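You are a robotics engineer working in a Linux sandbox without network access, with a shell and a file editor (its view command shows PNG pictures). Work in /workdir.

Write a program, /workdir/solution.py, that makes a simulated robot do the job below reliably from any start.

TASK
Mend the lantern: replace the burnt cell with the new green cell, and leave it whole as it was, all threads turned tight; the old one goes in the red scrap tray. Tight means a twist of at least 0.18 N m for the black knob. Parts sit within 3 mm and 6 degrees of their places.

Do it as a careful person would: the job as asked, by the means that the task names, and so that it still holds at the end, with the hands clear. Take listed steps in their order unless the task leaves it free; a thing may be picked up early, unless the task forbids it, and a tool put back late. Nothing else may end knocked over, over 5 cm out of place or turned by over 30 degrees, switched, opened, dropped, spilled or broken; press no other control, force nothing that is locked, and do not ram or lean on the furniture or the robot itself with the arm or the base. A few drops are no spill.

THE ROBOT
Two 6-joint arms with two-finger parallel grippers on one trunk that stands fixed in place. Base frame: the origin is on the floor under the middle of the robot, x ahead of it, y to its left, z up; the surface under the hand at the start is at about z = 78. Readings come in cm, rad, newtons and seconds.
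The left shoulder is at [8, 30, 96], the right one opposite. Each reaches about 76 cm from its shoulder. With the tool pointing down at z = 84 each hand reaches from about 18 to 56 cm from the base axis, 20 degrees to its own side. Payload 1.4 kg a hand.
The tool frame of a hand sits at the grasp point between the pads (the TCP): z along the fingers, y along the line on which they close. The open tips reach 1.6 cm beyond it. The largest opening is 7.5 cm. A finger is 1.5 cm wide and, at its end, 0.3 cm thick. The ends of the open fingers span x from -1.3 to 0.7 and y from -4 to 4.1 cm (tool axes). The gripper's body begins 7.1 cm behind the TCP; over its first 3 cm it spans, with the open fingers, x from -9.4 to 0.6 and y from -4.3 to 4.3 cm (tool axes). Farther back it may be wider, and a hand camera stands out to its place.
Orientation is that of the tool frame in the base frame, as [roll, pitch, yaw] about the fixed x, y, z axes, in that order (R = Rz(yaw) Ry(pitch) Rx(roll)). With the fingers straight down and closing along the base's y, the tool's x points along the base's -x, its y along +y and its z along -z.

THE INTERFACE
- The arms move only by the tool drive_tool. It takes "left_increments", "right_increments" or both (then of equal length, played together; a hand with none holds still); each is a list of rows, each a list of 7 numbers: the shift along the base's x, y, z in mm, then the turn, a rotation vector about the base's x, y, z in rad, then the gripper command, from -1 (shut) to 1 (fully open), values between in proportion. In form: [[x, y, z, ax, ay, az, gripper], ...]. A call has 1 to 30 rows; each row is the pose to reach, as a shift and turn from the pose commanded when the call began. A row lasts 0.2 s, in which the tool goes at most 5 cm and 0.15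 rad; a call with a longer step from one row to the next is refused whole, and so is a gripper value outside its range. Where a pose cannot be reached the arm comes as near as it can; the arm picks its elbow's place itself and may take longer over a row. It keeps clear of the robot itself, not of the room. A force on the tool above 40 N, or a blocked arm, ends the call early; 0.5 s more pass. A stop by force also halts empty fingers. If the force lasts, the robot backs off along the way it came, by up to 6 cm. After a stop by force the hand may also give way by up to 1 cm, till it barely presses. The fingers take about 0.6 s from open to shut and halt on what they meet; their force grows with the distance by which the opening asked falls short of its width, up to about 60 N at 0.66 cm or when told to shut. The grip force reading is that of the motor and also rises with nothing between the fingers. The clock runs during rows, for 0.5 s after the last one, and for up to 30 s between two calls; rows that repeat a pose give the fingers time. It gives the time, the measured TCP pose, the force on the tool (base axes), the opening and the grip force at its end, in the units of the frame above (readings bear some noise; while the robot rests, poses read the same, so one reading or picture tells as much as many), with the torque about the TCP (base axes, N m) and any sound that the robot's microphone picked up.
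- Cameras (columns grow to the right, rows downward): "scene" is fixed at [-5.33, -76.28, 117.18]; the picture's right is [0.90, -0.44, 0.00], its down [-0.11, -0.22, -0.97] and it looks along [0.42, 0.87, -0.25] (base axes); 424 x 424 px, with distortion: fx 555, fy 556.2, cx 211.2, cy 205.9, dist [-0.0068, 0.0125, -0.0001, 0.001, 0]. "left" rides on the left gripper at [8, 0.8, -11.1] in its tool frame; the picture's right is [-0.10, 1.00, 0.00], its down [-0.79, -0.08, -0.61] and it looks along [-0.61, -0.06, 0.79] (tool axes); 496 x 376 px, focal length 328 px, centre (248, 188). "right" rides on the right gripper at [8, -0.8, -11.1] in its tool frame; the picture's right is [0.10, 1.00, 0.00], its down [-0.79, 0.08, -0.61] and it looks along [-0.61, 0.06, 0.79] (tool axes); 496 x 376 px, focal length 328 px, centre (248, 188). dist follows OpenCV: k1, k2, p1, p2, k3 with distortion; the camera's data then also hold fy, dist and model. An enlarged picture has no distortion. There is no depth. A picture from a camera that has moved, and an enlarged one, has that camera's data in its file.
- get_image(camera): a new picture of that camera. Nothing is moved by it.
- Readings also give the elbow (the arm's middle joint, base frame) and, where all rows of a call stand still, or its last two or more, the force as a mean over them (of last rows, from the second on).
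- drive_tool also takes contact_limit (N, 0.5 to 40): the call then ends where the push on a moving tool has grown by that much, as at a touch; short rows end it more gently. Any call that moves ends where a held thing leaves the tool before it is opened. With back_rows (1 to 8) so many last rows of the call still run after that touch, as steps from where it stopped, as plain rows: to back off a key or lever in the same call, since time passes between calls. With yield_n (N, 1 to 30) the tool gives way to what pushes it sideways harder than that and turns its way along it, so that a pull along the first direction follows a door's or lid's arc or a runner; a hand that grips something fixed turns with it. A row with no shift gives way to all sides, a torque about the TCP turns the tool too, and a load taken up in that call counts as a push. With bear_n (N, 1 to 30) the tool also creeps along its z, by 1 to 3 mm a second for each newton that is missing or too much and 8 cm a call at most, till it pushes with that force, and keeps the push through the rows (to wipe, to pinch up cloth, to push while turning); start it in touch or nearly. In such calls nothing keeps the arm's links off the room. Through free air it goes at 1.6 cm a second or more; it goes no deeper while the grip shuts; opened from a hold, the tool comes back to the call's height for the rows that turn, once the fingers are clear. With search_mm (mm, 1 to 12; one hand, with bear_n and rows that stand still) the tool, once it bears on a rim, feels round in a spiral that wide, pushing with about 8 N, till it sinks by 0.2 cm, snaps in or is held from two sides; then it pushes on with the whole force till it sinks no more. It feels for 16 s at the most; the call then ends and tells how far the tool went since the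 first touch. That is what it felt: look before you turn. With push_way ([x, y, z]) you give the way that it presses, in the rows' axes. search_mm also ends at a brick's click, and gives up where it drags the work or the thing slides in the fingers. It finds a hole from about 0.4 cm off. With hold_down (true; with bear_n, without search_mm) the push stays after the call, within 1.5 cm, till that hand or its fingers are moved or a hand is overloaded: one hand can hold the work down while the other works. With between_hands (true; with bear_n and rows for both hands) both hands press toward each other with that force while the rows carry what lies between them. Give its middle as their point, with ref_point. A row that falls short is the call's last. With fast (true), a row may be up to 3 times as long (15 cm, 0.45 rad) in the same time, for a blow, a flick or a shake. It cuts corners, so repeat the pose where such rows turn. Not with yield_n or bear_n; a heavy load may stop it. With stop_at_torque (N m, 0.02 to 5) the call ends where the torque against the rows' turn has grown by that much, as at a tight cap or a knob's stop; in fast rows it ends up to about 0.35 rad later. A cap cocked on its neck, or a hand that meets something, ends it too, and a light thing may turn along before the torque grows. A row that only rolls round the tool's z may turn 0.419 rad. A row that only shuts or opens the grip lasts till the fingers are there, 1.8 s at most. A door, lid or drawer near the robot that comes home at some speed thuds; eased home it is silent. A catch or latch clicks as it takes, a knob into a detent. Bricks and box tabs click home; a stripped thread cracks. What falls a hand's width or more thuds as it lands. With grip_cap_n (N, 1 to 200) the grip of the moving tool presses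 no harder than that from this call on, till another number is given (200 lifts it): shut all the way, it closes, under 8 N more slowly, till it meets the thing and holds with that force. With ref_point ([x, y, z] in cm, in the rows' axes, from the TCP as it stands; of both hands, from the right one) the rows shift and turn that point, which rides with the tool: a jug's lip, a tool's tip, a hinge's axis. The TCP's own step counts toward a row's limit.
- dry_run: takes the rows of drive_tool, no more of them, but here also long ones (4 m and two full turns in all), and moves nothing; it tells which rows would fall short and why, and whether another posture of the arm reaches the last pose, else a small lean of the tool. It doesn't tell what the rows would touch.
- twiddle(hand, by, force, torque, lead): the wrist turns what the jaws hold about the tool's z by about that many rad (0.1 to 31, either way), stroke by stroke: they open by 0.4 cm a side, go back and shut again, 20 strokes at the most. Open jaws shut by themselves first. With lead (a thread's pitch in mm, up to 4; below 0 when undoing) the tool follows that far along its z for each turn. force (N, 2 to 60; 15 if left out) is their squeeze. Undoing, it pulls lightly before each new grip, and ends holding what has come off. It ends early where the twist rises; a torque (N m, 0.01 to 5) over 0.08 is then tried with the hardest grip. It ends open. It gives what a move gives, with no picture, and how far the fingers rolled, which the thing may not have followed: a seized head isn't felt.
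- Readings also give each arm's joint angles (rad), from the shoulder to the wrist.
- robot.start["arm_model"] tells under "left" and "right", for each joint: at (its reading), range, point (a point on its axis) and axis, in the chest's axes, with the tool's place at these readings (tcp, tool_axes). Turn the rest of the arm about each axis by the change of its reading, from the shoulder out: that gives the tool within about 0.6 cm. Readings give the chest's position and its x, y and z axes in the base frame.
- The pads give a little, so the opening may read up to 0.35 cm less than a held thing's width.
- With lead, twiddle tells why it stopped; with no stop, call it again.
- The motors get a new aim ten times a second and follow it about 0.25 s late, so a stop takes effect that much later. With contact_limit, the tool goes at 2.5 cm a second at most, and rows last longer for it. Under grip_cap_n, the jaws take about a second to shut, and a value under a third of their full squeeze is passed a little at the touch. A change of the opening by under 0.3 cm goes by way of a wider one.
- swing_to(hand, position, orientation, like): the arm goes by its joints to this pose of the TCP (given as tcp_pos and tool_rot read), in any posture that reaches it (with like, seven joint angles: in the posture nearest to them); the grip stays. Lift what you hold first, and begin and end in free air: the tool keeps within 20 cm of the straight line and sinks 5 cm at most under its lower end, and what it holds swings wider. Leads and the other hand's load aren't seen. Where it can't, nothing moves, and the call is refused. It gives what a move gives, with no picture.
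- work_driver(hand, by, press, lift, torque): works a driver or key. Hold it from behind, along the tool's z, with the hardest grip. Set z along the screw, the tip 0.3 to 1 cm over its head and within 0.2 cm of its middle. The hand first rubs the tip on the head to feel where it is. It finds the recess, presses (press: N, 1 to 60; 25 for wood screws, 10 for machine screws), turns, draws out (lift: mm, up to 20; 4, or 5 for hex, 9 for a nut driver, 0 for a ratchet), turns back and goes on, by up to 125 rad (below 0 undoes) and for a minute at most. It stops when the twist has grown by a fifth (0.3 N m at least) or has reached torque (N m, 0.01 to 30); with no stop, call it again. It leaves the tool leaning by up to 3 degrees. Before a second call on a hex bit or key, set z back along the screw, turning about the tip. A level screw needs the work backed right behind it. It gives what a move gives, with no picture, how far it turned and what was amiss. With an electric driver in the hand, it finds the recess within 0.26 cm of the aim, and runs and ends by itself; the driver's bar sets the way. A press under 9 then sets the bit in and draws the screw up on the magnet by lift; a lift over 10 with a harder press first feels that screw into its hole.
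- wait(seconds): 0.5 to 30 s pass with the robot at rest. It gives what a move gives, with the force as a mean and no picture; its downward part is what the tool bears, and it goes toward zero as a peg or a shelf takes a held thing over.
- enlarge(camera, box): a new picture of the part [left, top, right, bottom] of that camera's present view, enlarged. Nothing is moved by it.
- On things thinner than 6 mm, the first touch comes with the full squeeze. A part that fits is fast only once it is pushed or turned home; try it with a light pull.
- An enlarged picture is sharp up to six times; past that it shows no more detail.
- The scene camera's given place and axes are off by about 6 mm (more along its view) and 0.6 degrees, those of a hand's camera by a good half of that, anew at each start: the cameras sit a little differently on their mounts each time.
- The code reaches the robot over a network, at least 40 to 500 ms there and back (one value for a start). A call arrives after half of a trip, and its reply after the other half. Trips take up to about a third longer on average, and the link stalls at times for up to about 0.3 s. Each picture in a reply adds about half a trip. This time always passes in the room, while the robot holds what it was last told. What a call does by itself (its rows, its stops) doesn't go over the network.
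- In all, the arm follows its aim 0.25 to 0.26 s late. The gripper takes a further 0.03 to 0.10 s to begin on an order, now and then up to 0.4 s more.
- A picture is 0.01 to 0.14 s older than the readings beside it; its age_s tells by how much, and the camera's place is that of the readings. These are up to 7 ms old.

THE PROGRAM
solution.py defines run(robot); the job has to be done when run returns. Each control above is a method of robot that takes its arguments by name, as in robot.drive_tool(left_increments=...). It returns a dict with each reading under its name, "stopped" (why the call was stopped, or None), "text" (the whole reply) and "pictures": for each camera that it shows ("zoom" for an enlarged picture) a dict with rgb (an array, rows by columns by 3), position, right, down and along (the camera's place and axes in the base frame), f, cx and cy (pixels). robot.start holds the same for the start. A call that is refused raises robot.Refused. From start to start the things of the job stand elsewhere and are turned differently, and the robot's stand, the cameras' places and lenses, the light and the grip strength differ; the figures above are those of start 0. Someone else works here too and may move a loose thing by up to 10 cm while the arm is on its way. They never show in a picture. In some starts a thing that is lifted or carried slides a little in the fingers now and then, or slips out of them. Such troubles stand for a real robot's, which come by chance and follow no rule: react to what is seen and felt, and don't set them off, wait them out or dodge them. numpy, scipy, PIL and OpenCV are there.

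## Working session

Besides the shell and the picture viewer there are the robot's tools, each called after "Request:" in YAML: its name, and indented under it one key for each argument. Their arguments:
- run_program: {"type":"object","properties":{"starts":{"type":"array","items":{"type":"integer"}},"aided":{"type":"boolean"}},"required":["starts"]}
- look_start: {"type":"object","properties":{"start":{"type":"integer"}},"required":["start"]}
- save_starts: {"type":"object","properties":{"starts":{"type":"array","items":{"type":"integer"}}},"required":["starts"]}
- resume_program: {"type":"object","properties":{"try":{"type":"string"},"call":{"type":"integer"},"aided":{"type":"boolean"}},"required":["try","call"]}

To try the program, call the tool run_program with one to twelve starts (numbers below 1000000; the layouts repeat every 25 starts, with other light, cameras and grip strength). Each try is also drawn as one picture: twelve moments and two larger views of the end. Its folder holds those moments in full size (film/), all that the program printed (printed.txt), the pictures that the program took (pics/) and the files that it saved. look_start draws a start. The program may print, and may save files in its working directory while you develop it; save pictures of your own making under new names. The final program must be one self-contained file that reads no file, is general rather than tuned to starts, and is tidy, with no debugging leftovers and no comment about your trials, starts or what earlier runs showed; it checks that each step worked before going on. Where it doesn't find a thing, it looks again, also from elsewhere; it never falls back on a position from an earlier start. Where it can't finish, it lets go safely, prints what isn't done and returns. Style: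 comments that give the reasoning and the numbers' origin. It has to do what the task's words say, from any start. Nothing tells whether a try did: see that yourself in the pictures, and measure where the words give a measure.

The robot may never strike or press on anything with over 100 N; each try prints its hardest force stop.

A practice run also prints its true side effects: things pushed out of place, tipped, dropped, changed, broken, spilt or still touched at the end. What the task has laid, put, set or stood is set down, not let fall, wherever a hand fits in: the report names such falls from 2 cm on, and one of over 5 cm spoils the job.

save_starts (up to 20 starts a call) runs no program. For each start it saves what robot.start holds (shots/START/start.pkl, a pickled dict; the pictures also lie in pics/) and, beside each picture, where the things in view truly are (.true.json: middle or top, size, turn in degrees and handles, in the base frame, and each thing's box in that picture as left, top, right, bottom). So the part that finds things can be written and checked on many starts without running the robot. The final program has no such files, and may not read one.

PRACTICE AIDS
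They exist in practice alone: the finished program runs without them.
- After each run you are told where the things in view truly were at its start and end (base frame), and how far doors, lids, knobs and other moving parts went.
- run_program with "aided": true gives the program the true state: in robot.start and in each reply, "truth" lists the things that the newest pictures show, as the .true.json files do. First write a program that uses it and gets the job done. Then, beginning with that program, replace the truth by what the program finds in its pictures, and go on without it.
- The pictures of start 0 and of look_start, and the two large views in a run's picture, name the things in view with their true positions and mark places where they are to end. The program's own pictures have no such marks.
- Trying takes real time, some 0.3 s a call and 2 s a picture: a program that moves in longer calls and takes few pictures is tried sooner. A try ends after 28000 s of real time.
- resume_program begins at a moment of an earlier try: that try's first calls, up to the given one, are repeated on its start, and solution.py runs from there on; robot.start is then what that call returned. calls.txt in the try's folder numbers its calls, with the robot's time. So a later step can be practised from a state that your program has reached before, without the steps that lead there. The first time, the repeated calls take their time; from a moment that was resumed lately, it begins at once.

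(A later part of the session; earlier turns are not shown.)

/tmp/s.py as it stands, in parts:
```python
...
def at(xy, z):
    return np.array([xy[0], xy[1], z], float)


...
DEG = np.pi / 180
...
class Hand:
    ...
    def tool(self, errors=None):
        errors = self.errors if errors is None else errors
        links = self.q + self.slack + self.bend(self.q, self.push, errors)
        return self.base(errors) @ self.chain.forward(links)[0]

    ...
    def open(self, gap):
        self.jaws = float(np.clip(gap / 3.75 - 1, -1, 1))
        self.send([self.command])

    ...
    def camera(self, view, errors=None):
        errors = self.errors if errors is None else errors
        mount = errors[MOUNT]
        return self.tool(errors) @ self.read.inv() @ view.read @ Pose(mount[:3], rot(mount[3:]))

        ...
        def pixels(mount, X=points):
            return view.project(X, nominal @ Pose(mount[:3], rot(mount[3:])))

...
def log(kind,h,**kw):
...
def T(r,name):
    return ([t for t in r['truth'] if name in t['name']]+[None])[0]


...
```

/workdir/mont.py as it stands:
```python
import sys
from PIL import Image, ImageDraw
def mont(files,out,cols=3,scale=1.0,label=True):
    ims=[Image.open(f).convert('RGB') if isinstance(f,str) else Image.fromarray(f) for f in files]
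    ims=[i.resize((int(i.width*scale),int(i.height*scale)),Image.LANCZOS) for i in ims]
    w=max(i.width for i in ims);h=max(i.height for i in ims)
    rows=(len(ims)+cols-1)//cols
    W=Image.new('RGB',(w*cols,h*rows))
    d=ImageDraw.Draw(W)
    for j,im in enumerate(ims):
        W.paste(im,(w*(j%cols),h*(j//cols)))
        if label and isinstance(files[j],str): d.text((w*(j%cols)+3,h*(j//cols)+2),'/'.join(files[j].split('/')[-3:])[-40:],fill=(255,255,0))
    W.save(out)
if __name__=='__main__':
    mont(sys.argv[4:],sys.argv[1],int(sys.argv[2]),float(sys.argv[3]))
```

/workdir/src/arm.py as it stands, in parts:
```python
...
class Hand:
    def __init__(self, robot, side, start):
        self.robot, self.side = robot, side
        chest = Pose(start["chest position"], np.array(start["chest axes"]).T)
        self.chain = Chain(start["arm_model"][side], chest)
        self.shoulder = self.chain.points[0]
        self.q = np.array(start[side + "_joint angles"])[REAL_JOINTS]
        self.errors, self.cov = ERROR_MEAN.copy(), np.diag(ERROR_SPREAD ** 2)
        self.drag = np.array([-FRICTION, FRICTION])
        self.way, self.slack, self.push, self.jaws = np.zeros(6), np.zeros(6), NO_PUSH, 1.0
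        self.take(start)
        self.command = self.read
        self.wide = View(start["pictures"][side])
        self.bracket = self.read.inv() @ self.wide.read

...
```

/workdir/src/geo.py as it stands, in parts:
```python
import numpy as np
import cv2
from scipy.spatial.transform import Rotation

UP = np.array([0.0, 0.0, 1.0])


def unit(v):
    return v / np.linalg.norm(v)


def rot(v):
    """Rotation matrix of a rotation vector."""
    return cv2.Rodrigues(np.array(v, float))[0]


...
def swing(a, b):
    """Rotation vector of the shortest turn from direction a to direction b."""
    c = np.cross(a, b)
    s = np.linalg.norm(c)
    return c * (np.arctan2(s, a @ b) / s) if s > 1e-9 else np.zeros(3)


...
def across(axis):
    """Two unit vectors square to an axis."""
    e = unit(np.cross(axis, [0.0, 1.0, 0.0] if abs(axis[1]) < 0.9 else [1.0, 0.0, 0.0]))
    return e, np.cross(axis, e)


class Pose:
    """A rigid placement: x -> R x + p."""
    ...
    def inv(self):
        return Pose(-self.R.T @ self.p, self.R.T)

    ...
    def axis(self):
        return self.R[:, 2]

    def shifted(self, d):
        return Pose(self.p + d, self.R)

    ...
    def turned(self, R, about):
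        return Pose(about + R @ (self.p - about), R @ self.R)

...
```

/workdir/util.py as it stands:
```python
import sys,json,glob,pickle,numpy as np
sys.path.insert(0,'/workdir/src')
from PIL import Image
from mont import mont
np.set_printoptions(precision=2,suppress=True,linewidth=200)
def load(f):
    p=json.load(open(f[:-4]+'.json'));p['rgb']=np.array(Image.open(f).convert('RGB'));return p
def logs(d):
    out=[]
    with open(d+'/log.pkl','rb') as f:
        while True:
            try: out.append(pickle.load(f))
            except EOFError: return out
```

```bash
cd /workdir && cat > src/vision.py <<'EOF'
from geo import *

# ------------------------------------------------------------------------------------------------
# Seeing. Everything that is handled is round, so it is modelled as a stack of cones, and its pose
# is found by laying the stack's outline on the edges in a picture.
# ------------------------------------------------------------------------------------------------

# look: what tells its edge from the surroundings ("green", "dark", "any" contrast, or None for
# none); bore: the radius of an opening at its top.
Cone = namedtuple("Cone", "z0 z1 r0 r1 look bore", defaults=(0.0,))


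def lifted(cones, h):
    return [c._replace(z0=c.z0 + h, z1=c.z1 + h) for c in cones]


class Thing:
    def __init__(self, name, cones, pose=None):
        self.name, self.cones, self.pose = name, cones, pose

    def placed(self, pose):
        return Thing(self.name, self.cones, pose)

    @property
    def height(self):
        return max(c.z1 for c in self.cones)

    @property
    def radius(self):
        return max(max(c.r0, c.r1) for c in self.cones)

    def hides(self, eye, points, look=None):
        """Which lines of sight pass through it (through its cones of one look, if that is given)."""
        inverse = self.pose.inv()
        o = inverse(eye)
        d = inverse(points) - o
        dz = np.where(np.abs(d[:, 2]) < 1e-6, 1e-6, d[:, 2])
        hidden = np.zeros(len(points), bool)
        for c in self.cones:
            if look and c.look != look:
                continue
            t0, t1 = (c.z0 - o[2]) / dz, (c.z1 - o[2]) / dz
            near, far = np.maximum(np.minimum(t0, t1), 0), np.minimum(np.maximum(t0, t1), 1)
            # A t^2 + 2 B t + C is negative where the line is inside the cone.
            taper = (c.r1 - c.r0) / (c.z1 - c.z0)
            r, dr = c.r0 + taper * (o[2] - c.z0), taper * d[:, 2]
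            A, B, C = (d[:, :2] ** 2).sum(1) - dr ** 2, d[:, :2] @ o[:2] - r * dr, o[:2] @ o[:2] - r ** 2
            deepest = np.clip(-B / np.where(np.abs(A) < 1e-9, 1e-9, A), near, np.maximum(near, far))
            inside = np.min([A * t * t + 2 * B * t + C for t in (near, far, deepest)], 0) < 0
            hidden |= (near < far) & inside & (np.hypot(*(o[:2] + t1[:, None] * d[:, :2]).T) >= c.bore)
        return hidden

    def outline(self, eye, others=(), step=0.2):
        """Points of its outline as seen from the eye, their outward normals, and their looks."""
        o = self.pose.inv()(eye)
        rows, looks = [], []
        for c in self.cones:
            if c.look is None:
                continue
            for r, z in ((c.r0, c.z0), (c.r1, c.z1)):
                a = np.linspace(0, 2 * np.pi, max(16, int(2 * np.pi * r / step)), endpoint=False)
                out = np.c_[np.cos(a), np.sin(a), 0 * a]
                rows.append(np.c_[out * r + UP * z, np.cross(UP, out), out])
            grazing = (c.r0 + (c.r1 - c.r0) * (o[2] - c.z0) / (c.z1 - c.z0)) / np.hypot(*o[:2])
            n = int((c.z1 - c.z0) / step)
            for side in (-1, 1) if abs(grazing) < 1 and n else ():
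                a = np.arctan2(o[1], o[0]) + side * np.arccos(grazing)
                out = np.array([np.cos(a), np.sin(a), 0])
                low, high = out * c.r0 + UP * c.z0, out * c.r1 + UP * c.z1
                line = low + np.outer((np.arange(n) + 0.5) / n, high - low)
                rows.append(np.c_[line, np.tile(np.r_[unit(high - low), out], (n, 1))])
            looks += [c.look] * (sum(map(len, rows)) - len(looks))
        rows, looks = np.vstack(rows), np.array(looks)
        points, along, out = self.pose(rows[:, :3]), rows[:, 3:6] @ self.pose.R.T, rows[:, 6:] @ self.pose.R.T
        normals = np.cross(points - eye, along)
        normals *= (np.sign((normals * out).sum(1) + 1e-12) / np.linalg.norm(normals, axis=1))[:, None]
        # An edge counts if nothing stands before it, and nothing of its own colour behind it.
        keep = np.ones(len(points), bool)
        behind = eye + 3 * (points + 0.1 * normals - eye)
        for thing in (self, *others):
            keep &= ~thing.hides(eye, points + 0.02 * normals)
            for look in set(looks):
                keep &= ~((looks == look) & thing.hides(eye, behind, look))
        return points[keep], normals[keep], looks[keep]


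class View:
    """A picture with its camera; pose is where the camera is believed to be, read where it is told to be."""

    def __init__(self, picture):
        u, _, v = np.linalg.svd(np.array([picture["right"], picture["down"], picture["along"]], float).T)
        self.pose = self.read = Pose(picture["position"], u @ v)
        self.f = np.array([picture["f"], picture.get("fy", picture["f"])], float)
        self.centre = np.array([picture["cx"], picture["cy"]]) - 0.5  # counted from a pixel's middle
        self.rgb = np.asarray(picture["rgb"], np.float32)
        self.h, self.w = self.rgb.shape[:2]
        if "dist" in picture:
            lens = np.vstack([np.c_[np.diag(self.f), self.centre], [0, 0, 1]])
            self.rgb = cv2.undistort(self.rgb, lens, np.array(picture["dist"], float))
        self.covered = np.zeros((self.h, self.w), np.uint8)  # by the gripper itself
        self.sharp = cv2.GaussianBlur(self.rgb, (0, 0), 0.5)
        # Ratios and logarithms, so that the light's strength drops out; the added constants keep
        # the grain of dark pixels down. A clear edge is a step of 0.2 to 0.5 in any of them.
        soft = cv2.GaussianBlur(self.rgb, (0, 0), 0.8)
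        r, g, b = np.moveaxis(soft, 2, 0)
        light = soft.mean(2) + 15
        self.maps = {"green": (g - (r + b) / 2) / light, "red": (r - np.maximum(g, b)) / light,
                     "dark": -0.45 * np.log(soft.max(2) + 12), "any": 0.3 * np.log(soft + 12)}

    def project(self, points, pose=None):
        pose = pose or self.pose
        x = (np.asarray(points) - pose.p) @ pose.R
        return x[..., :2] / np.maximum(x[..., 2:], 1e-3) * self.f + self.centre

    def ray(self, uv):
        return np.concatenate([(uv - self.centre) / self.f, np.ones(uv.shape[:-1] + (1,))], -1) @ self.pose.R.T

    def shows(self, uv):
        inside = ((uv > 3) & (uv < [self.w - 4, self.h - 4])).all(-1)
        u, v = np.moveaxis(np.where(inside[..., None], uv, 0).round().astype(int), -1, 0)
        return inside & (self.covered[v, u] == 0)

    def sample(self, image, uv):
        uv = np.clip(uv, -1, 1e4).astype(np.float32)
        return cv2.remap(image, uv[..., 0], uv[..., 1], cv2.INTER_LINEAR, borderMode=cv2.BORDER_REPLICATE)

    def step(self, look, inner, outer):
        """How much more the picture has that look at the inner than at the outer pixels."""
        change = self.sample(self.maps[look], inner) - self.sample(self.maps[look], outer)
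        return np.linalg.norm(change, axis=2) if look == "any" else change

    def edges(self, uv, normals, looks, reach):
        """Along each normal, how far off (px) the nearest clear edge of that look lies, and its strength."""
        shifts = np.arange(-reach - 1, reach + 1.01, 0.5)
        offsets, strength = np.zeros(len(uv)), np.zeros(len(uv))
        for look in set(looks):
            mine = looks == look
            n = normals[mine, None]
            lines = [uv[mine, None] + shifts[:, None] * n + aside * n[..., ::-1] * [1, -1] for aside in (-1.5, 0, 1.5)]
            steps = np.mean([self.step(look, line - n, line + n) for line in lines], 0)
            best = np.argmax(np.minimum(steps, 0.25 + 0.2 * steps) * np.exp(-0.5 * (shifts / reach) ** 2), 1)
            # The maps aren't linear in the light and would shift the edge; the plain colours don't.
            slope = np.linalg.norm(sum(self.sample(self.sharp, line - n) - self.sample(self.sharp, line + n)
                                       for line in lines), axis=2)
            peak = np.argmax(slope * (np.abs(shifts - shifts[best, None]) <= 1.5), 1).clip(1, len(shifts) - 2)
            rows = np.arange(len(peak))
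            a, b, c = (slope[rows, peak + k] for k in (-1, 0, 1))
            offsets[mine] = shifts[peak] + 0.5 * np.clip((a - c) / np.minimum(2 * (a - 2 * b + c), -1e-6), -1, 1)
            strength[mine] = steps[rows, best]
        return offsets, strength

    def outline(self, thing, others):
        """The part of a thing's outline that is in the picture, also in pixels."""
        points, normals, looks = thing.outline(self.pose.p, others)
        uv = self.project(points)
        ways = (normals @ self.pose.R)[:, :2]
        scale = self.f[0] / ((points - self.pose.p) @ self.pose.axis) / np.linalg.norm(ways, axis=1)
        ways /= np.linalg.norm(ways, axis=1)[:, None]
        return [x[self.shows(uv)] for x in (points, normals, looks, uv, ways, scale)]

    def match(self, looks, inner, outer):
        """Scores, from 0 to 1, of many outlines (rows) that are given as pixel pairs astride the edge."""
        seen = self.shows(inner) & self.shows(outer)
        total = sum((np.clip(self.step(look, inner[:, looks == look], outer[:, looks == look]) / 0.2, 0, 1)
                     * seen[:, looks == look]).sum(1) for look in set(looks))
        return total / np.maximum(seen.sum(1), 0.7 * len(looks))

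    def slide(self, thing, others, window):
        """Its pose after the sideways shift, of up to window cm, that suits the picture best."""
        _, _, looks, uv, ways, scale = self.outline(thing, others)
        if len(uv) < 12:
            return thing.pose
        reach, middle = window * scale.mean(), uv.mean(0)
        grid = np.linspace(-reach, reach, 41)
        shifts = np.stack(np.meshgrid(grid, grid), -1).reshape(-1, 1, 2)
        half = ways * max(2.0, reach / 14)
        score = self.match(looks, uv - half + shifts, uv + half + shifts)
        best = shifts[np.argmax(score * np.exp(-0.15 * (shifts[:, 0] ** 2).sum(1) / reach ** 2)), 0]
        return thing.pose.turned(rot(swing(unit(self.ray(middle)), unit(self.ray(middle + best)))), self.pose.p)

    def fit(self, thing, others=(), spread=(0.5, 0.15, 0.5), window=0.0):
        """The thing's pose in this picture, and the share of its outline that is then found on edges.

        spread: how far the pose it has may be off, sideways and up (cm) and in tilt (degrees).
        """
        prior = np.diag(1 / np.array([spread[0], spread[0], spread[1], spread[2] * DEG, spread[2] * DEG]) ** 2)
        middle = np.array([0, 0, (thing.height + min(c.z0 for c in thing.cones)) / 2])
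        tilts = np.array(across(thing.pose.axis))
        pose = self.slide(thing, others, window) if window else thing.pose
        for reach in (10, 8, 6, 4, 3, 2.5, 2.5)[0 if window > 1 else 2:]:
            points, normals, looks, uv, ways, scale = self.outline(thing.placed(pose), others)
            if len(points) < 12:
                return thing.pose, 0.0
            offsets, strength = self.edges(uv, ways, looks, reach)
            gone = np.r_[pose(middle) - thing.pose(middle), tilts @ swing(thing.pose.axis, pose.axis)]
            J = np.c_[normals, np.cross(points - pose(middle), normals) @ tilts.T] * scale[:, None]
            change = robust(J, offsets, strength, prior, gone, reach)
            pose = pose.turned(rot(change[3:] @ tilts), pose(middle)).shifted(change[:3])
        return pose, np.mean((np.abs(offsets - J @ change) < 1.3) & (strength > 0.07))

    def search(self, thing, floor, spots, margin):
        """The few of many places (x, y) on a floor where the thing, standing upright, suits the picture best."""
        eye, feet = self.pose.p, np.c_[spots, np.full(len(spots), floor)]
        feet = feet[self.shows(self.project(feet + UP * thing.height / 2))]
        if not len(feet):
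            return []
        # One outline serves for all places, once it is turned to face the camera.
        away = feet[:, :2] - eye[:2]
        distance = np.linalg.norm(away, axis=1)
        points, normals, looks = thing.placed(Pose()).outline(
            np.array([-np.median(distance), 0, eye[2] - floor]), step=thing.radius / 4)
        ahead = np.c_[away / distance[:, None], np.zeros(len(feet))]
        axes = np.stack([ahead, np.cross(UP, ahead), np.tile(UP, (len(feet), 1))], 1)
        score = self.match(looks, *(self.project(feet[:, None] + (points + side * margin * normals) @ axes)
                                    for side in (-1, 1)))
        found = []
        while len(found) < 4 and score.max() > 0.45:
            found.append(feet[np.argmax(score)])
            score[np.linalg.norm(feet - found[-1], axis=1) < 2 * thing.radius] = 0
        return found


def robust(J, offsets, strength, prior, gone, reach):
    """Least squares for edge offsets (px), with faint and stray edges weighted down."""
    change = np.zeros(J.shape[1])
    for scale in (reach, reach / 2, max(0.6, reach / 4), max(0.5, reach / 5)):
        # Neighbouring edge points err together, so each counts as if it were 2 px off.
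        weight = np.clip((strength - 0.03) / 0.08, 0, 1) / (1 + ((offsets - J @ change) / scale) ** 2) ** 2 / 4
        change = np.linalg.solve(J.T @ (J * weight[:, None]) + prior, J.T @ (weight * offsets) - prior @ gone)
    return change
EOF
python3 - <<'EOF'
s=open('/workdir/src/geo.py').read()
s=s.replace("import numpy as np\nimport cv2\n","from collections import namedtuple\nfrom itertools import product\n\nimport cv2\nimport numpy as np\n").replace("UP = np.array([0.0, 0.0, 1.0])","UP = np.array([0.0, 0.0, 1.0])\nDEG = np.pi / 180")
open('/workdir/src/geo.py','w').write(s)
EOF
cat >> util.py <<'EOF'
def looks(d,side='left'):
    """(file, log entry) of each picture the program took"""
    fs=sorted(f for f in glob.glob(d+'/pics/*.png') if not f.split('/')[-1].startswith('000'))
    L=[e for e in logs(d) if e['kind']=='look']
    assert len(fs)==len(L),(len(fs),len(L))
    return {int(f.split('/')[-1].split('_')[0]):(f,e) for f,e in zip(fs,L)}
def view(fe):
    import cv2
    from vision import View,Pose
    f,e=fe;v=View(load(f));v.pose=Pose(*e['pose']);tool=Pose(*e['tool']);g=e['r'][e['side']+'_finger_gap']/2
    for side in (-1, 1):
        o=np.array([(0.8, g - 0.15, 1.8), (-1, g - 0.15, 1.6), (0.8, g + 0.4, 1.8), (0.9, g - 0.2, -6), (0.9, g + 3.2, -6), (-9, g - 0.2, -6)])
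        cv2.fillConvexPoly(v.covered, cv2.convexHull(v.project(tool(o*[1, side, 1])).round().astype(np.int32)), 1)
    cv2.fillConvexPoly(v.covered, cv2.convexHull(v.project(tool([(x, y, -6) for x in (0.9, -9.4) for y in (-7, 7)])).round().astype(np.int32)), 1)
    v.tool=tool;return v
def draw(v,things,scale=1,circles=()):
    import cv2
    im=cv2.resize(np.clip(v.rgb*1.2,0,255).astype(np.uint8),None,fx=scale,fy=scale,interpolation=cv2.INTER_CUBIC)
    for t in things:
        if not any(c.look for c in t.cones): continue
        _,_,lk,uv,ways,_=v.outline(t,[o for o in things if o is not t])
        if not len(uv): continue
        off,st=v.edges(uv,ways,lk,2.5)
        for u,g in zip(uv,(np.abs(off)<1.3)&(st>.07)): cv2.circle(im,tuple(((u+.5)*scale-.5).round().astype(int).tolist()),1,(255,255,0) if g else (255,0,0),-1)
    for pose,r,z in circles:
        a=np.linspace(0,6.283,48)
        for u in v.project(pose(np.c_[r*np.cos(a),r*np.sin(a),0*a+z])): cv2.circle(im,tuple(((u+.5)*scale-.5).round().astype(int).tolist()),1,(255,0,255),-1)
    return im
EOF
cat > d1.py <<'EOF'
from util import *
from vision import *
K=looks('runs/013_start3')
BODY=[Cone(0,.05,3.66,3.66,'green'),Cone(.05,.6,3.66,3.0,'green'),Cone(.6,4.8,3,3,'green'),Cone(4.8,5.1,2.7,2.7,'green')]
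ims=[]
for k in(270,273,276,279):
    v=view(K[k]);b=Thing('b',BODY,Pose([37.2,22.7,78.8]));b.pose,s=v.fit(b,window=1.5,spread=(1,.3,1));
    z=view(K[k+1]);b.pose,s2=z.fit(b,window=.2,spread=(.3,.3,1));print(k,s,s2,b.pose.p,np.degrees(b.pose.axis[:2]))
    ims.append(draw(z,[b],2,[(b.pose,3,4.8),(b.pose,2.7,5.1),(b.pose,2.5,5.1),(b.pose,2.5,4.6)]))
mont(ims,'m0.png',2,.8)
EOF
python3 d1.py
```

```text
270 0.8836477987421384 0.6595744680851063 [37.49 22.57 78.78] [-0.85  0.23]
273 0.8673139158576052 0.8222222222222222 [37.5  22.57 78.58] [-1.29  0.34]
276 0.8753799392097265 0.5621890547263682 [37.5  22.58 78.43] [-0.44  0.66]
279 0.8484848484848485 0.6384976525821596 [37.62 22.45 78.67] [-0.94 -0.46]
```

View /workdir/m0.png

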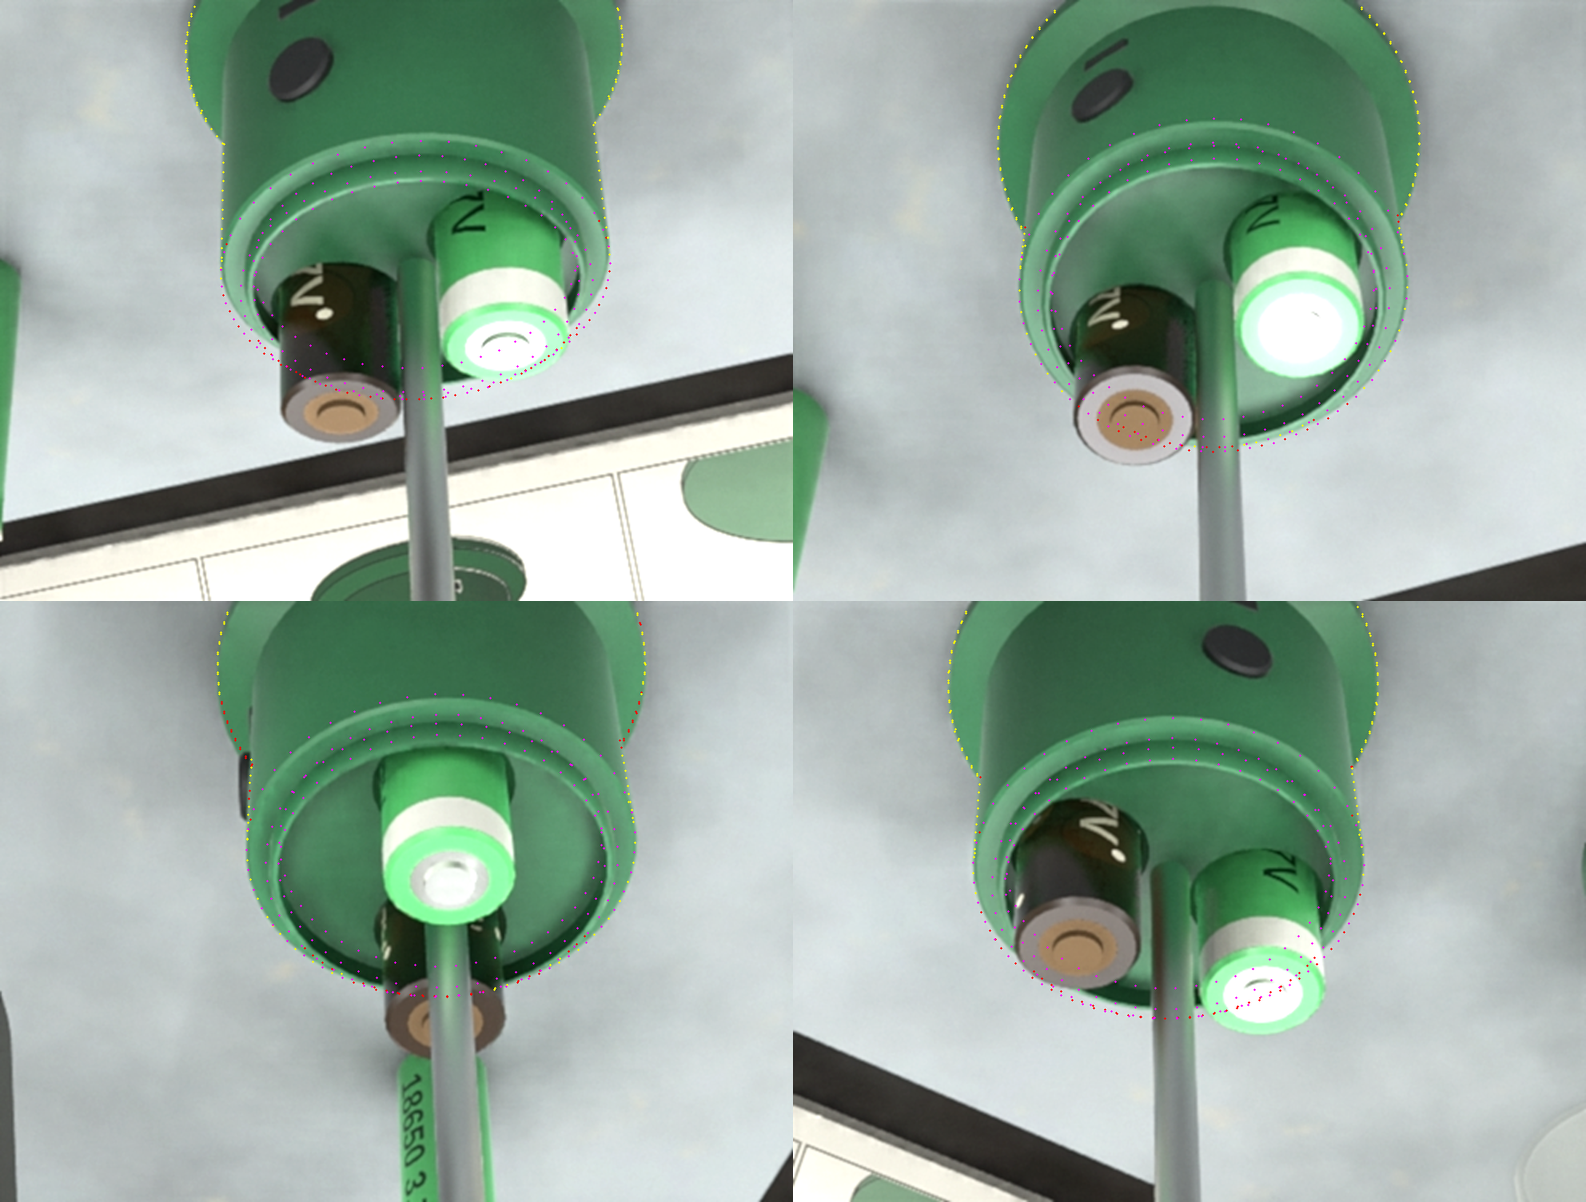

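```bash
cd /workdir && cat > d2.py <<'EOF'
from util import *
from vision import *
from scipy.optimize import minimize
def resid(v,t,others=()):
    _,_,lk,uv,ways,sc=v.outline(t,others);off,st=v.edges(uv,ways,lk,2.5)
    return np.mean(np.exp(-.5*(off/.9)**2)*(st>.07))
V=[]
for s in(0,3,5):
    K=looks(f'runs/013_start{s}');ks=sorted(K)[-8:]
    if s==5: ks=ks[-2:]
    L=pickle.load(open(f'runs/013_start{s}/cp_open.pkl','rb'))[1]['L'][1]
    for k in ks: V.append([view(K[k]),Pose(at(Pose(L['p'],L['R'])([0,0,6]),78.8)),s,k])
def body(x): return [Cone(0,.05,x[0],x[0],'green'),Cone(.05,x[1],x[0],3.0,'green'),Cone(x[1],x[2],3,3,'green'),Cone(x[2],x[3],x[4],x[4],'green')]
x=np.array([3.66,.6,4.7,4.95,2.7])
for i,e in enumerate(V):
    if i%2: e[1]=V[i-1][1]
    e[1],s=e[0].fit(Thing('b',body(x),e[1]),window=.3 if i%2 else 1.5,spread=(1,.3,.5))
def score(x): return np.mean([resid(v,Thing('b',body(x),v.fit(Thing('b',body(x),p),spread=(.5,.5,.7))[0])) for v,p,_,_ in V])
best=score(x)
for st in(.1,.05,.025):
    for rep in range(2):
        for j in range(len(x)):
            for sg in(-1,1):
                y=x.copy();y[j]+=sg*st;s=score(y)
                if s>best: best,x=s,y;break
    print(st,x.round(3),best)
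for v,p,s,k in V:
    q,sh=v.fit(Thing('b',body(x),p),spread=(.5,.5,2));print(s,k,round(sh,2),q([0,0,2.5])-UP*2.5,np.degrees(q.axis[:2]))
EOF
time python3 d2.py
```

```text
0.1 [3.66 0.4  4.6  4.75 2.6 ] 0.7906168410147367
0.05 [3.66 0.4  4.6  4.75 2.6 ] 0.7906168410147367
0.025 [3.66 0.4  4.6  4.75 2.6 ] 0.7906168410147367
0 247 0.97 [35.65 15.77 78.75] [-1.04  0.15]
0 248 0.85 [35.67 15.77 78.78] [-1.99  0.7 ]
0 250 0.94 [35.7  15.61 78.51] [-1.11  0.41]
0 251 0.9 [35.74 15.59 78.59] [-0.76  0.21]
0 254 0.93 [35.75 15.71 78.54] [-0.31  0.17]
0 255 0.8 [35.75 15.63 78.54] [-0.34  1.31]
0 257 0.95 [35.77 15.63 78.57] [-0.74 -0.41]
0 258 0.87 [35.82 15.66 78.59] [-1.6  -0.59]
3 270 0.92 [37.37 22.6  78.74] [-1.15  0.12]
3 271 0.83 [37.42 22.59 78.76] [-1.8   0.52]
3 273 0.91 [37.42 22.6  78.56] [-1.12  0.43]
3 274 0.9 [37.44 22.59 78.69] [-0.58  0.11]
3 276 0.93 [37.46 22.66 78.55] [-0.07 -0.09]
3 277 0.86 [37.47 22.63 78.63] [-0.59  1.24]
3 279 0.92 [37.53 22.39 78.67] [-0.36 -0.28]
3 280 0.82 [37.56 22.42 78.71] [-1.08 -0.58]
5 270 0.94 [46.54  6.76 78.77] [-0.75  0.24]
5 271 0.84 [46.57  6.74 78.77] [-1.81  0.96]
real	0m24.893s
user	0m24.486s
sys	0m0.443s
```

```bash
cd /workdir && cat > d3.py <<'EOF'
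from util import *
from vision import *
K=looks('runs/013_start3')
B=[Cone(0,.05,3.66,3.66,'green'),Cone(.05,.4,3.66,3.0,'green'),Cone(.4,4.6,3,3,'green'),Cone(4.6,4.75,2.6,2.6,'green')]
ims=[]
# rectify onto the vertical plane through the axis and the camera: columns = radial offset r (towards camera), rows = z
for k,pts in((271,dict(rodfoot=(417,258,.3),sh=(415,134,3),lipo=(415,155,2.7),lipi=(415,179,2.55))),(274,dict(rodfoot=(1214-793,280,.3),sh=(1212-793,122,3),lipo=(1212-793,145,2.7),lipi=(1212-793,166,2.55))),(280,dict(rodfoot=(1170-793,864-601,.3),sh=(1168-793,717-601,3),lipo=(1168-793,740-601,2.7),lipi=(1168-793,763-601,2.55)))):
    v=view(K[k-1]);b=Thing('b',B,Pose([37.4,22.6,78.7]));b.pose,s=v.fit(b,window=1.5,spread=(1,.3,.2));z=view(K[k]);b.pose,s=z.fit(b,window=.2,spread=(.3,.3,.2))
    o=b.pose.inv()(z.pose.p)
    for n,(u,w,r) in pts.items():
        d=b.pose.R.T@z.ray(np.array([u+.5,w+.5])/1.6-.5);t=(np.hypot(*o[:2])-r)/np.hypot(*d[:2]);print(k,n,round(o[2]+t*d[2],2),end=' | ')
    for r in(.25,.28,.3,.32):
        t=Thing('r',[Cone(7.5,10,r,r,'any')],b.pose);t.pose,s=z.fit(t,spread=(.1,.05,.3),window=.2);_,_,lk,uv,ways,sc=z.outline(t,[]);off,st=z.edges(uv,ways,lk,2.5);print(round(r+np.median((off/sc)[st>.07]),3),end=' ')
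    print(b.pose.p)
P='runs/013_start5/pics/'
a=load(P+'257_zoom.png')['rgb'][215:295,200:290];b=load(P+'255_zoom.png')['rgb'][150:230,205:295];c=load('runs/013_start3/pics/166_zoom.png')['rgb'][0:80,180:270];d=load('runs/013_start3/pics/164_zoom.png')['rgb'][155:235,200:290]
e=load(P+'256_right.png')['rgb'][40:120,222:312];f=load('runs/013_start0/pics/233_right.png')['rgb'][50:130,222:312]
mont([a,b,c,d,e,f],'m0.png',3,4.5)
EOF
python3 d3.py
```

```text
271 rodfoot 4.58 | 271 sh 4.56 | 271 lipo 4.68 | 271 lipi 5.0 | 0.269 0.301 0.305 0.305 [37.48 22.57 78.79]
274 rodfoot 4.68 | 274 sh 4.65 | 274 lipo 4.8 | 274 lipi 5.16 | 0.321 0.3 0.299 0.312 [37.45 22.58 78.68]
280 rodfoot 4.71 | 280 sh 4.63 | 280 lipo 4.77 | 280 lipi 5.11 | 0.279 0.299 0.296 0.312 [37.58 22.42 78.72]
```

View /workdir/m0.png

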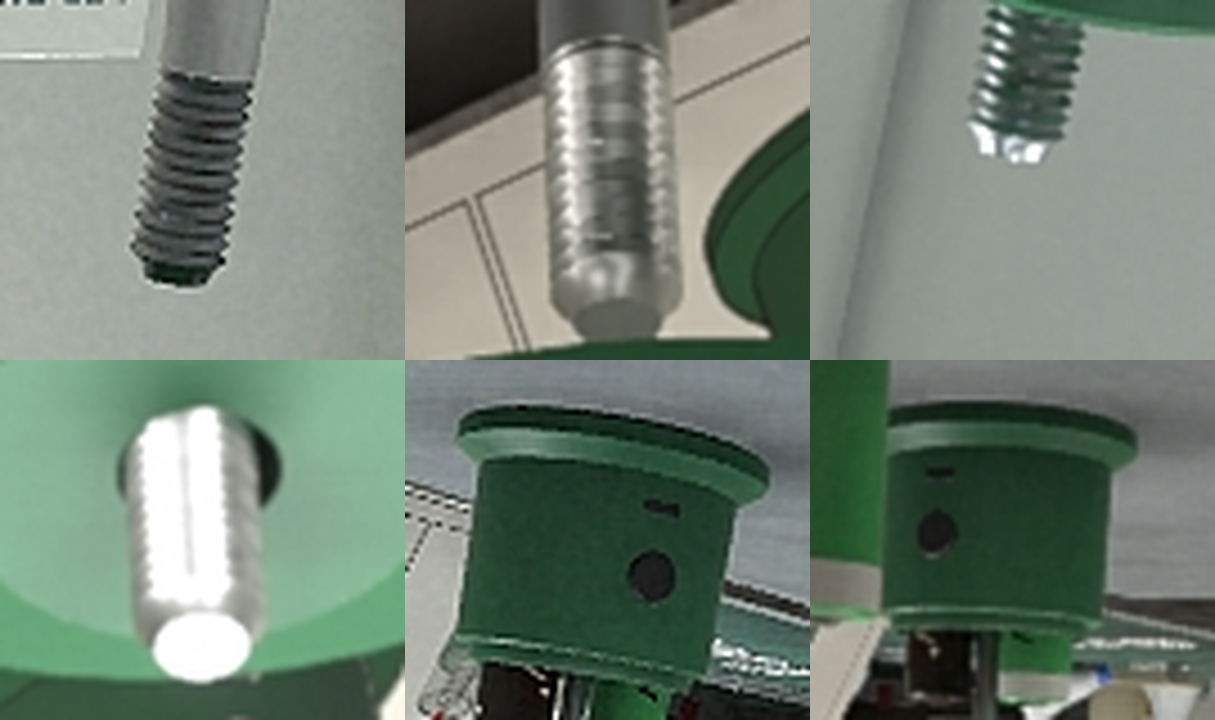

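```bash
cd /workdir && cat > d4.py <<'EOF'
from util import *
from vision import *
P0=dict(fr=3.6,fz=.3,fc=.6,br=3,sh=4.7,lz=5.1,lr=2.7,sl=7.35,hz=11.7,hr=3.5,ht=11.9,hc=12.7,nr=1.19,kz=13.8,kr=1.38,kt=15.2,kd=15.5,ke=.3)
def parts(p):
    g='green';p=type('P',(),p)
    B=[Cone(0,p.fz,p.fr,p.fr,g),Cone(p.fz,p.fc,p.fr,p.br,g),Cone(p.fc,p.sh,p.br,p.br,g)]
    return dict(open=B+[Cone(p.sh,p.lz,p.lr,p.lr,g)],
      whole=B+[Cone(p.sh,p.sl,p.br,p.br,g),Cone(p.sl,p.hz,2.7,2.7,None),Cone(p.hz,p.ht,p.hr,p.hr,g),Cone(p.ht,p.hc,p.hr,p.nr,g),Cone(p.hc,p.kz,p.nr,p.nr,g),Cone(p.kz,p.kt,p.kr,p.kr,'dark'),Cone(p.kt,p.kd,p.kr,p.ke,'dark')])
V=[]
for s in(0,3,5):
    K=looks(f'runs/013_start{s}');ks=sorted(K)[-8:]
    if s==5: ks=ks[-2:]
    L=pickle.load(open(f'runs/013_start{s}/cp_open.pkl','rb'))[1]['L'][1]
    for i,k in enumerate(ks):
        v=view(K[k]);p=V[-1][1] if i%2 else Pose(at(Pose(L['p'],L['R'])([0,0,6]),78.8))
        p,sh=v.fit(Thing('b',parts(P0)['open'],p),window=.3 if i%2 else 1.5,spread=(1,.3,.5));V.append([v,p,'open',s,k])
    L=pickle.load(open(f'runs/013_start{s}/cp_begun.pkl','rb'))[1]['L'][1]
    for k in sorted(K)[5:11]:
        v=view(K[k]);p,sh=v.fit(Thing('b',parts(P0)['whole'],Pose(L['p'],L['R'])),window=2.5,spread=(2,2,3));V.append([v,p,'whole',s,k])
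names=list(P0);p=dict(P0)
def shift(v,t,t2):
    # normal displacement of each outline point of t when the model becomes t2
    pts,nm,lk,uv,ways,sc=v.outline(t,[]);q,n2,_=t2.outline(v.pose.p,step=.04);u2=v.project(q)
    j=((uv[:,None]-u2[None])**2).sum(2).argmin(1);return ((u2[j]-uv)*ways).sum(1)
for it in range(5):
    H=np.diag([1/.15**2]*len(names));g=-H@np.array([p[n]-P0[n] for n in names]);tot=[]
    H[names.index('br'),names.index('br')]+=1e6;H[names.index('kz'),names.index('kz')]+=1/.05**2;g[names.index('kz')]-=(p['kz']-13.8)/.05**2
    for e in V:
        v,pose,kind=e[:3];e[1],sh=v.fit(Thing('b',parts(p)[kind],pose),spread=(1,1,3));t=Thing('b',parts(p)[kind],e[1])
        pts,nm,lk,uv,ways,sc=v.outline(t,[]);off,st=v.edges(uv,ways,lk,3);w=np.clip((st-.03)/.08,0,1)/(1+(off/.8)**2)**2/4
        base=shift(v,t,t);D=np.array([np.clip((shift(v,t,Thing('b',parts({**p,n:p[n]+.04})[kind],e[1]))-base)/.04,-1.5*sc,1.5*sc) for n in names]).T
        J=np.c_[nm,np.cross(pts-pts.mean(0),nm)[:,:2]]*sc[:,None];A=np.linalg.inv(J.T@(J*w[:,None])+np.diag([1,1,1,1e3,1e3]))
        D2=D-J@A@(J.T@(D*w[:,None]));H+=D2.T@(D2*w[:,None]);g+=D2.T@(w*off);tot.append(np.mean(np.exp(-.5*(off/.9)**2)*(st>.07)))
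    d=np.linalg.solve(H,g)
    for n,x in zip(names,d): p[n]+=x
    print(round(np.mean(tot),3),{n:round(float(p[n]),2) for n in names})
print(dict(zip(names,np.sqrt(np.diag(np.linalg.inv(H))).round(2).tolist())))
for v,pose,kind,s,k in V:
    if s==3: q,sh=v.fit(Thing('b',parts(p)[kind],pose),spread=(.5,.5,2));print(s,k,round(sh,2),q([0,0,2.5])-UP*2.5,np.degrees(q.axis[:2]))
EOF
time python3 d4.py
```

```text
0.739 {'fr': 3.61, 'fz': 0.31, 'fc': 0.6, 'br': 3.0, 'sh': 4.7, 'lz': 5.11, 'lr': 2.69, 'sl': 7.37, 'hz': 11.74, 'hr': 3.5, 'ht': 11.9, 'hc': 12.72, 'nr': 1.17, 'kz': 13.82, 'kr': 1.38, 'kt': 15.23, 'kd': 15.55, 'ke': 0.32}
0.753 {'fr': 3.61, 'fz': 0.31, 'fc': 0.6, 'br': 3.0, 'sh': 4.69, 'lz': 5.11, 'lr': 2.67, 'sl': 7.38, 'hz': 11.78, 'hr': 3.51, 'ht': 11.91, 'hc': 12.74, 'nr': 1.17, 'kz': 13.84, 'kr': 1.38, 'kt': 15.25, 'kd': 15.58, 'ke': 0.35}
0.754 {'fr': 3.62, 'fz': 0.31, 'fc': 0.6, 'br': 3.0, 'sh': 4.69, 'lz': 5.11, 'lr': 2.67, 'sl': 7.39, 'hz': 11.8, 'hr': 3.51, 'ht': 11.91, 'hc': 12.75, 'nr': 1.17, 'kz': 13.86, 'kr': 1.38, 'kt': 15.27, 'kd': 15.6, 'ke': 0.37}
0.757 {'fr': 3.62, 'fz': 0.31, 'fc': 0.6, 'br': 3.0, 'sh': 4.69, 'lz': 5.11, 'lr': 2.65, 'sl': 7.4, 'hz': 11.84, 'hr': 3.51, 'ht': 11.92, 'hc': 12.73, 'nr': 1.17, 'kz': 13.88, 'kr': 1.37, 'kt': 15.28, 'kd': 15.61, 'ke': 0.38}
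0.761 {'fr': 3.62, 'fz': 0.3, 'fc': 0.6, 'br': 3.0, 'sh': 4.69, 'lz': 5.1, 'lr': 2.65, 'sl': 7.41, 'hz': 11.88, 'hr': 3.51, 'ht': 11.92, 'hc': 12.7, 'nr': 1.16, 'kz': 13.89, 'kr': 1.37, 'kt': 15.29, 'kd': 15.63, 'ke': 0.37}
{'fr': 0.0, 'fz': 0.02, 'fc': 0.15, 'br': 0.0, 'sh': 0.02, 'lz': 0.04, 'lr': 0.04, 'sl': 0.06, 'hz': 0.02, 'hr': 0.01, 'ht': 0.01, 'hc': 0.11, 'nr': 0.03, 'kz': 0.01, 'kr': 0.01, 'kt': 0.01, 'kd': 0.05, 'ke': 0.13}
3 270 0.89 [37.42 22.58 78.65] [ 0.24 -0.24]
3 271 0.76 [37.35 22.61 78.7 ] [-0.74  0.22]
3 273 0.87 [37.32 22.64 78.58] [-1.82  0.71]
3 274 0.7 [37.41 22.6  78.65] [ 0.1  -0.13]
3 276 0.91 [37.45 22.71 78.51] [-0.22  0.3 ]
3 277 0.75 [37.44 22.72 78.62] [-0.28  0.43]
3 279 0.78 [37.55 22.4  78.57] [-0.45 -0.23]
3 280 0.67 [37.52 22.39 78.66] [-0.34 -0.03]
3 13 0.85 [37.46 19.85 79.06] [0.03 0.07]
3 16 0.95 [37.49 19.69 78.51] [0.01 0.12]
3 18 0.67 [37.52 19.64 78.51] [0.2  0.05]
3 21 0.82 [37.59 19.58 78.91] [ 0.14 -0.09]
3 23 0.8 [37.45 19.67 78.84] [ 0.32 -0.12]
3 26 0.86 [37.41 19.72 78.76] [ 0.79 -0.23]
real	1m54.385s
user	1m52.358s
sys	0m0.760s
```

```bash
cd /workdir && python3 -c "
from util import *
seen=set()
for s in (3,5):
  for e in logs(f'runs/013_start{s}'):
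    for t in e.get('truth') or []:
        if any(n in t['name'] for n in('knob','lantern','tower','cell','socket','scrap','rework')):
            k=(t['name'],str(t.get('size')))
            if k not in seen and t.get('tilt',0)==0: seen.add(k);print({a:b for a,b in t.items() if a!='box'})
" | cut -c1-220 | head -30
```

```text
{'name': 'green cell', 'centre': [41.2, 13.2, 82.0], 'size': [1.8, 1.8, 6.5], 'yaw': -117.0, 'tilt': 0, 'foot_top_z': [78.8, 85.3]}
{'name': 'light tower', 'centre': [38.5, 20.0, 86.9], 'size': [6.0, 6.0, 6.6], 'yaw': -90.0, 'tilt': 0, 'foot_top_z': [83.6, 90.2]}
{'name': 'lantern globe', 'centre': [38.5, 20.0, 88.5], 'size': [5.4, 5.4, 4.2], 'yaw': -90.0, 'tilt': 0, 'foot_top_z': [86.4, 90.6]}
{'name': 'lantern hat', 'centre': [38.5, 20.0, 91.4], 'size': [7.0, 7.0, 2.3], 'yaw': -90.0, 'tilt': 0, 'foot_top_z': [90.3, 92.6]}
{'name': 'black knob', 'centre': [38.5, 20.0, 93.4], 'size': [2.8, 2.8, 1.7], 'yaw': -90.0, 'tilt': 0, 'foot_top_z': [92.6, 94.3]}
{'name': 'red scrap tray', 'top': [36.6, -4.4, 79.2], 'size': [10.8, 11.8], 'yaw': 15.0}
{'name': 'lantern body', 'centre': [38.5, 20.0, 86.2], 'size': [7.2, 7.2, 14.8], 'yaw': -90.0, 'tilt': 0, 'foot_top_z': [78.8, 93.6]}
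{'name': 'grey rework board', 'centre': [37.5, 20.0, 79.5], 'size': [76.0, 24.0, 3.0], 'yaw': -90.0, 'tilt': 0, 'foot_top_z': [78.0, 81.0]}
{'name': 'red scrap tray', 'centre': [36.6, -4.4, 80.5], 'size': [12.0, 13.0, 3.5], 'yaw': 15.0, 'tilt': 0, 'foot_top_z': [78.8, 82.3]}
{'name': 'lantern leaflet', 'centre': [61.4, 23.3, 91.3], 'size': [42.0, 19.3, 26.5], 'yaw': -90.0, 'tilt': 0, 'foot_top_z': [78.0, 104.6]}
{'name': 'burnt cell', 'centre': [38.6, 21.5, 82.5], 'size': [1.8, 1.8, 6.5], 'yaw': -75.0, 'tilt': 0, 'foot_top_z': [79.3, 85.8]}
```

```bash
cd /workdir && cat > src/parts.py <<'EOF'
from vision import *

# ------------------------------------------------------------------------------------------------
# The parts, in cm from each one's own foot. These are the lantern's measures, taken from close-up
# pictures; a rounded edge is drawn a little short, as it shows.
# ------------------------------------------------------------------------------------------------

BOARD_Z = 78.8  # top of the rework board
BODY = [Cone(0, 0.3, 3.6, 3.6, "green"), Cone(0.3, 0.6, 3.6, 2.99, "green"), Cone(0.6, 4.68, 2.99, 2.99, "green"),
        Cone(4.68, 5.0, 2.7, 2.62, "green", bore=2.5)]
ROD = [Cone(5.0, 14.68, 0.3, 0.3, "any"), Cone(14.68, 14.8, 0.3, 0.19, "any")]
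TOWER = [Cone(0.03, 2.7, 2.99, 2.99, "green"), Cone(2.7, 7.0, 2.7, 2.7, None)]  # with the clear globe on it
HAT = [Cone(0, 0.3, 2.4, 2.4, None), Cone(0.3, 0.47, 3.5, 3.5, "green"), Cone(0.47, 1.2, 3.5, 1.18, "green"),
       Cone(1.2, 2.27, 1.18, 1.18, "green")]
KNOB = [Cone(0, 1.4, 1.39, 1.39, "dark"), Cone(1.4, 1.7, 1.39, 0.35, "dark")]
NEW_CELL = [Cone(0.03, 5.5, 0.9, 0.9, "green"), Cone(5.5, 6.1, 0.9, 0.9, None), Cone(6.1, 6.35, 0.9, 0.9, "green")]
BURNT_CELL = [Cone(0.03, 6.0, 0.9, 0.9, "dark"), Cone(6.0, 6.35, 0.9, 0.9, None)]
EOF
cat > d5.py <<'EOF'
from util import *
from parts import *
K3=looks('runs/013_start3');K5=looks('runs/013_start5');ims=[]
def go(K,k,cones,p,others=(),win=1.2,sp=(1,1,3),zoom=True):
    v=view(K[k]);t=Thing('t',cones,p(v));t.pose,s=v.fit(t,others,window=win,spread=sp);a=t.pose
    if zoom: v=view(K[k+1]);t.pose,s2=v.fit(t,others,spread=sp)
    else: s2=0
    print(k,round(s,2),round(s2,2),a.p,np.degrees(a.axis[:2]),t.pose.p,np.degrees(t.pose.axis[:2]),'tool',(v.tool.inv()@t.pose)([0,0,1]));ims.append(draw(v,[t,*others]));return t
hand=lambda h:(lambda v:Pose(v.tool([.5,0,1.6])+np.cross(v.tool.R[:,1],UP)*.4-UP*h))
def tilt(h,a): return lambda v:hand(h)(v).turned(rot(v.tool.R[:,1]*a*DEG),v.tool.p)
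go(K3,163,KNOB,tilt(.2,10),zoom=False,sp=(.5,.5,8));go(K3,173,KNOB,hand(.2),sp=(1,.3,1));go(K3,176,KNOB,lambda v:hand(6.2)(v),sp=(1,.3,1))
go(K3,193,HAT,hand(1.4));go(K3,206,HAT,hand(7.4),sp=(1,.3,2));t=go(K5,254,TOWER,hand(.8),zoom=False);go(K5,263,TOWER,hand(.8),sp=(1,.3,2))
go(K5,254,ROD,lambda v:Pose([46.5,6.7,78.8]),[t],.6,(.3,.1,.1))
go(K3,180,ROD,lambda v:Pose([37.4,22.7,78.8]),[Thing('h',lifted(HAT,11.5)+lifted(TOWER,4.8),Pose([37.4,22.7,78.8]))],.6,(.3,.1,.1))
mont(ims,'m0.png',3)
EOF
python3 d5.py
```

```text
163 1.0 0 [37.4  22.52 96.89] [-3.91  1.43] [37.4  22.52 96.89] [-3.91  1.43] tool [-0.21  0.04  0.49]
173 0.98 0.84 [34.71 52.88 79.3 ] [ 0.   -0.22] [34.66 52.84 79.34] [-0.02 -0.53] tool [-0.53 -0.06  1.15]
176 0.98 0.96 [34.9  53.02 79.13] [ 0.02 -0.11] [34.77 52.93 79.29] [ 0.38 -0.35] tool [1.77 0.24 6.2 ]
193 0.6 0.53 [36.96 22.54 95.33] [1.05 1.09] [36.95 22.55 95.34] [1.04 0.89] tool [ 0.38 -0.05  2.1 ]
206 0.97 0.95 [34.4  44.6  79.04] [ 0.81 -0.2 ] [34.38 44.59 79.06] [ 0.81 -0.38] tool [ 2.62 -0.15  7.58]
254 0.85 0 [46.75  6.62 95.54] [ 0.21 -0.19] [46.75  6.62 95.54] [ 0.21 -0.19] tool [-0.37 -0.03  1.51]
263 0.86 0.66 [43.71 18.68 78.8 ] [ 0.37 -0.54] [43.67 18.69 78.81] [ 0.73 -0.73] tool [ 0.   -0.02  1.5 ]
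254 0.81 0.87 [46.49  6.67 78.8 ] [-0. -0.] [46.48  6.68 78.79] [-0.01 -0.02] tool [ 8.72 -0.1  15.57]
180 0.69 0.63 [37.57 22.58 78.83] [ 0. -0.] [37.5  22.62 78.82] [ 0. -0.] tool [ 4.89  0.71 18.29]
```

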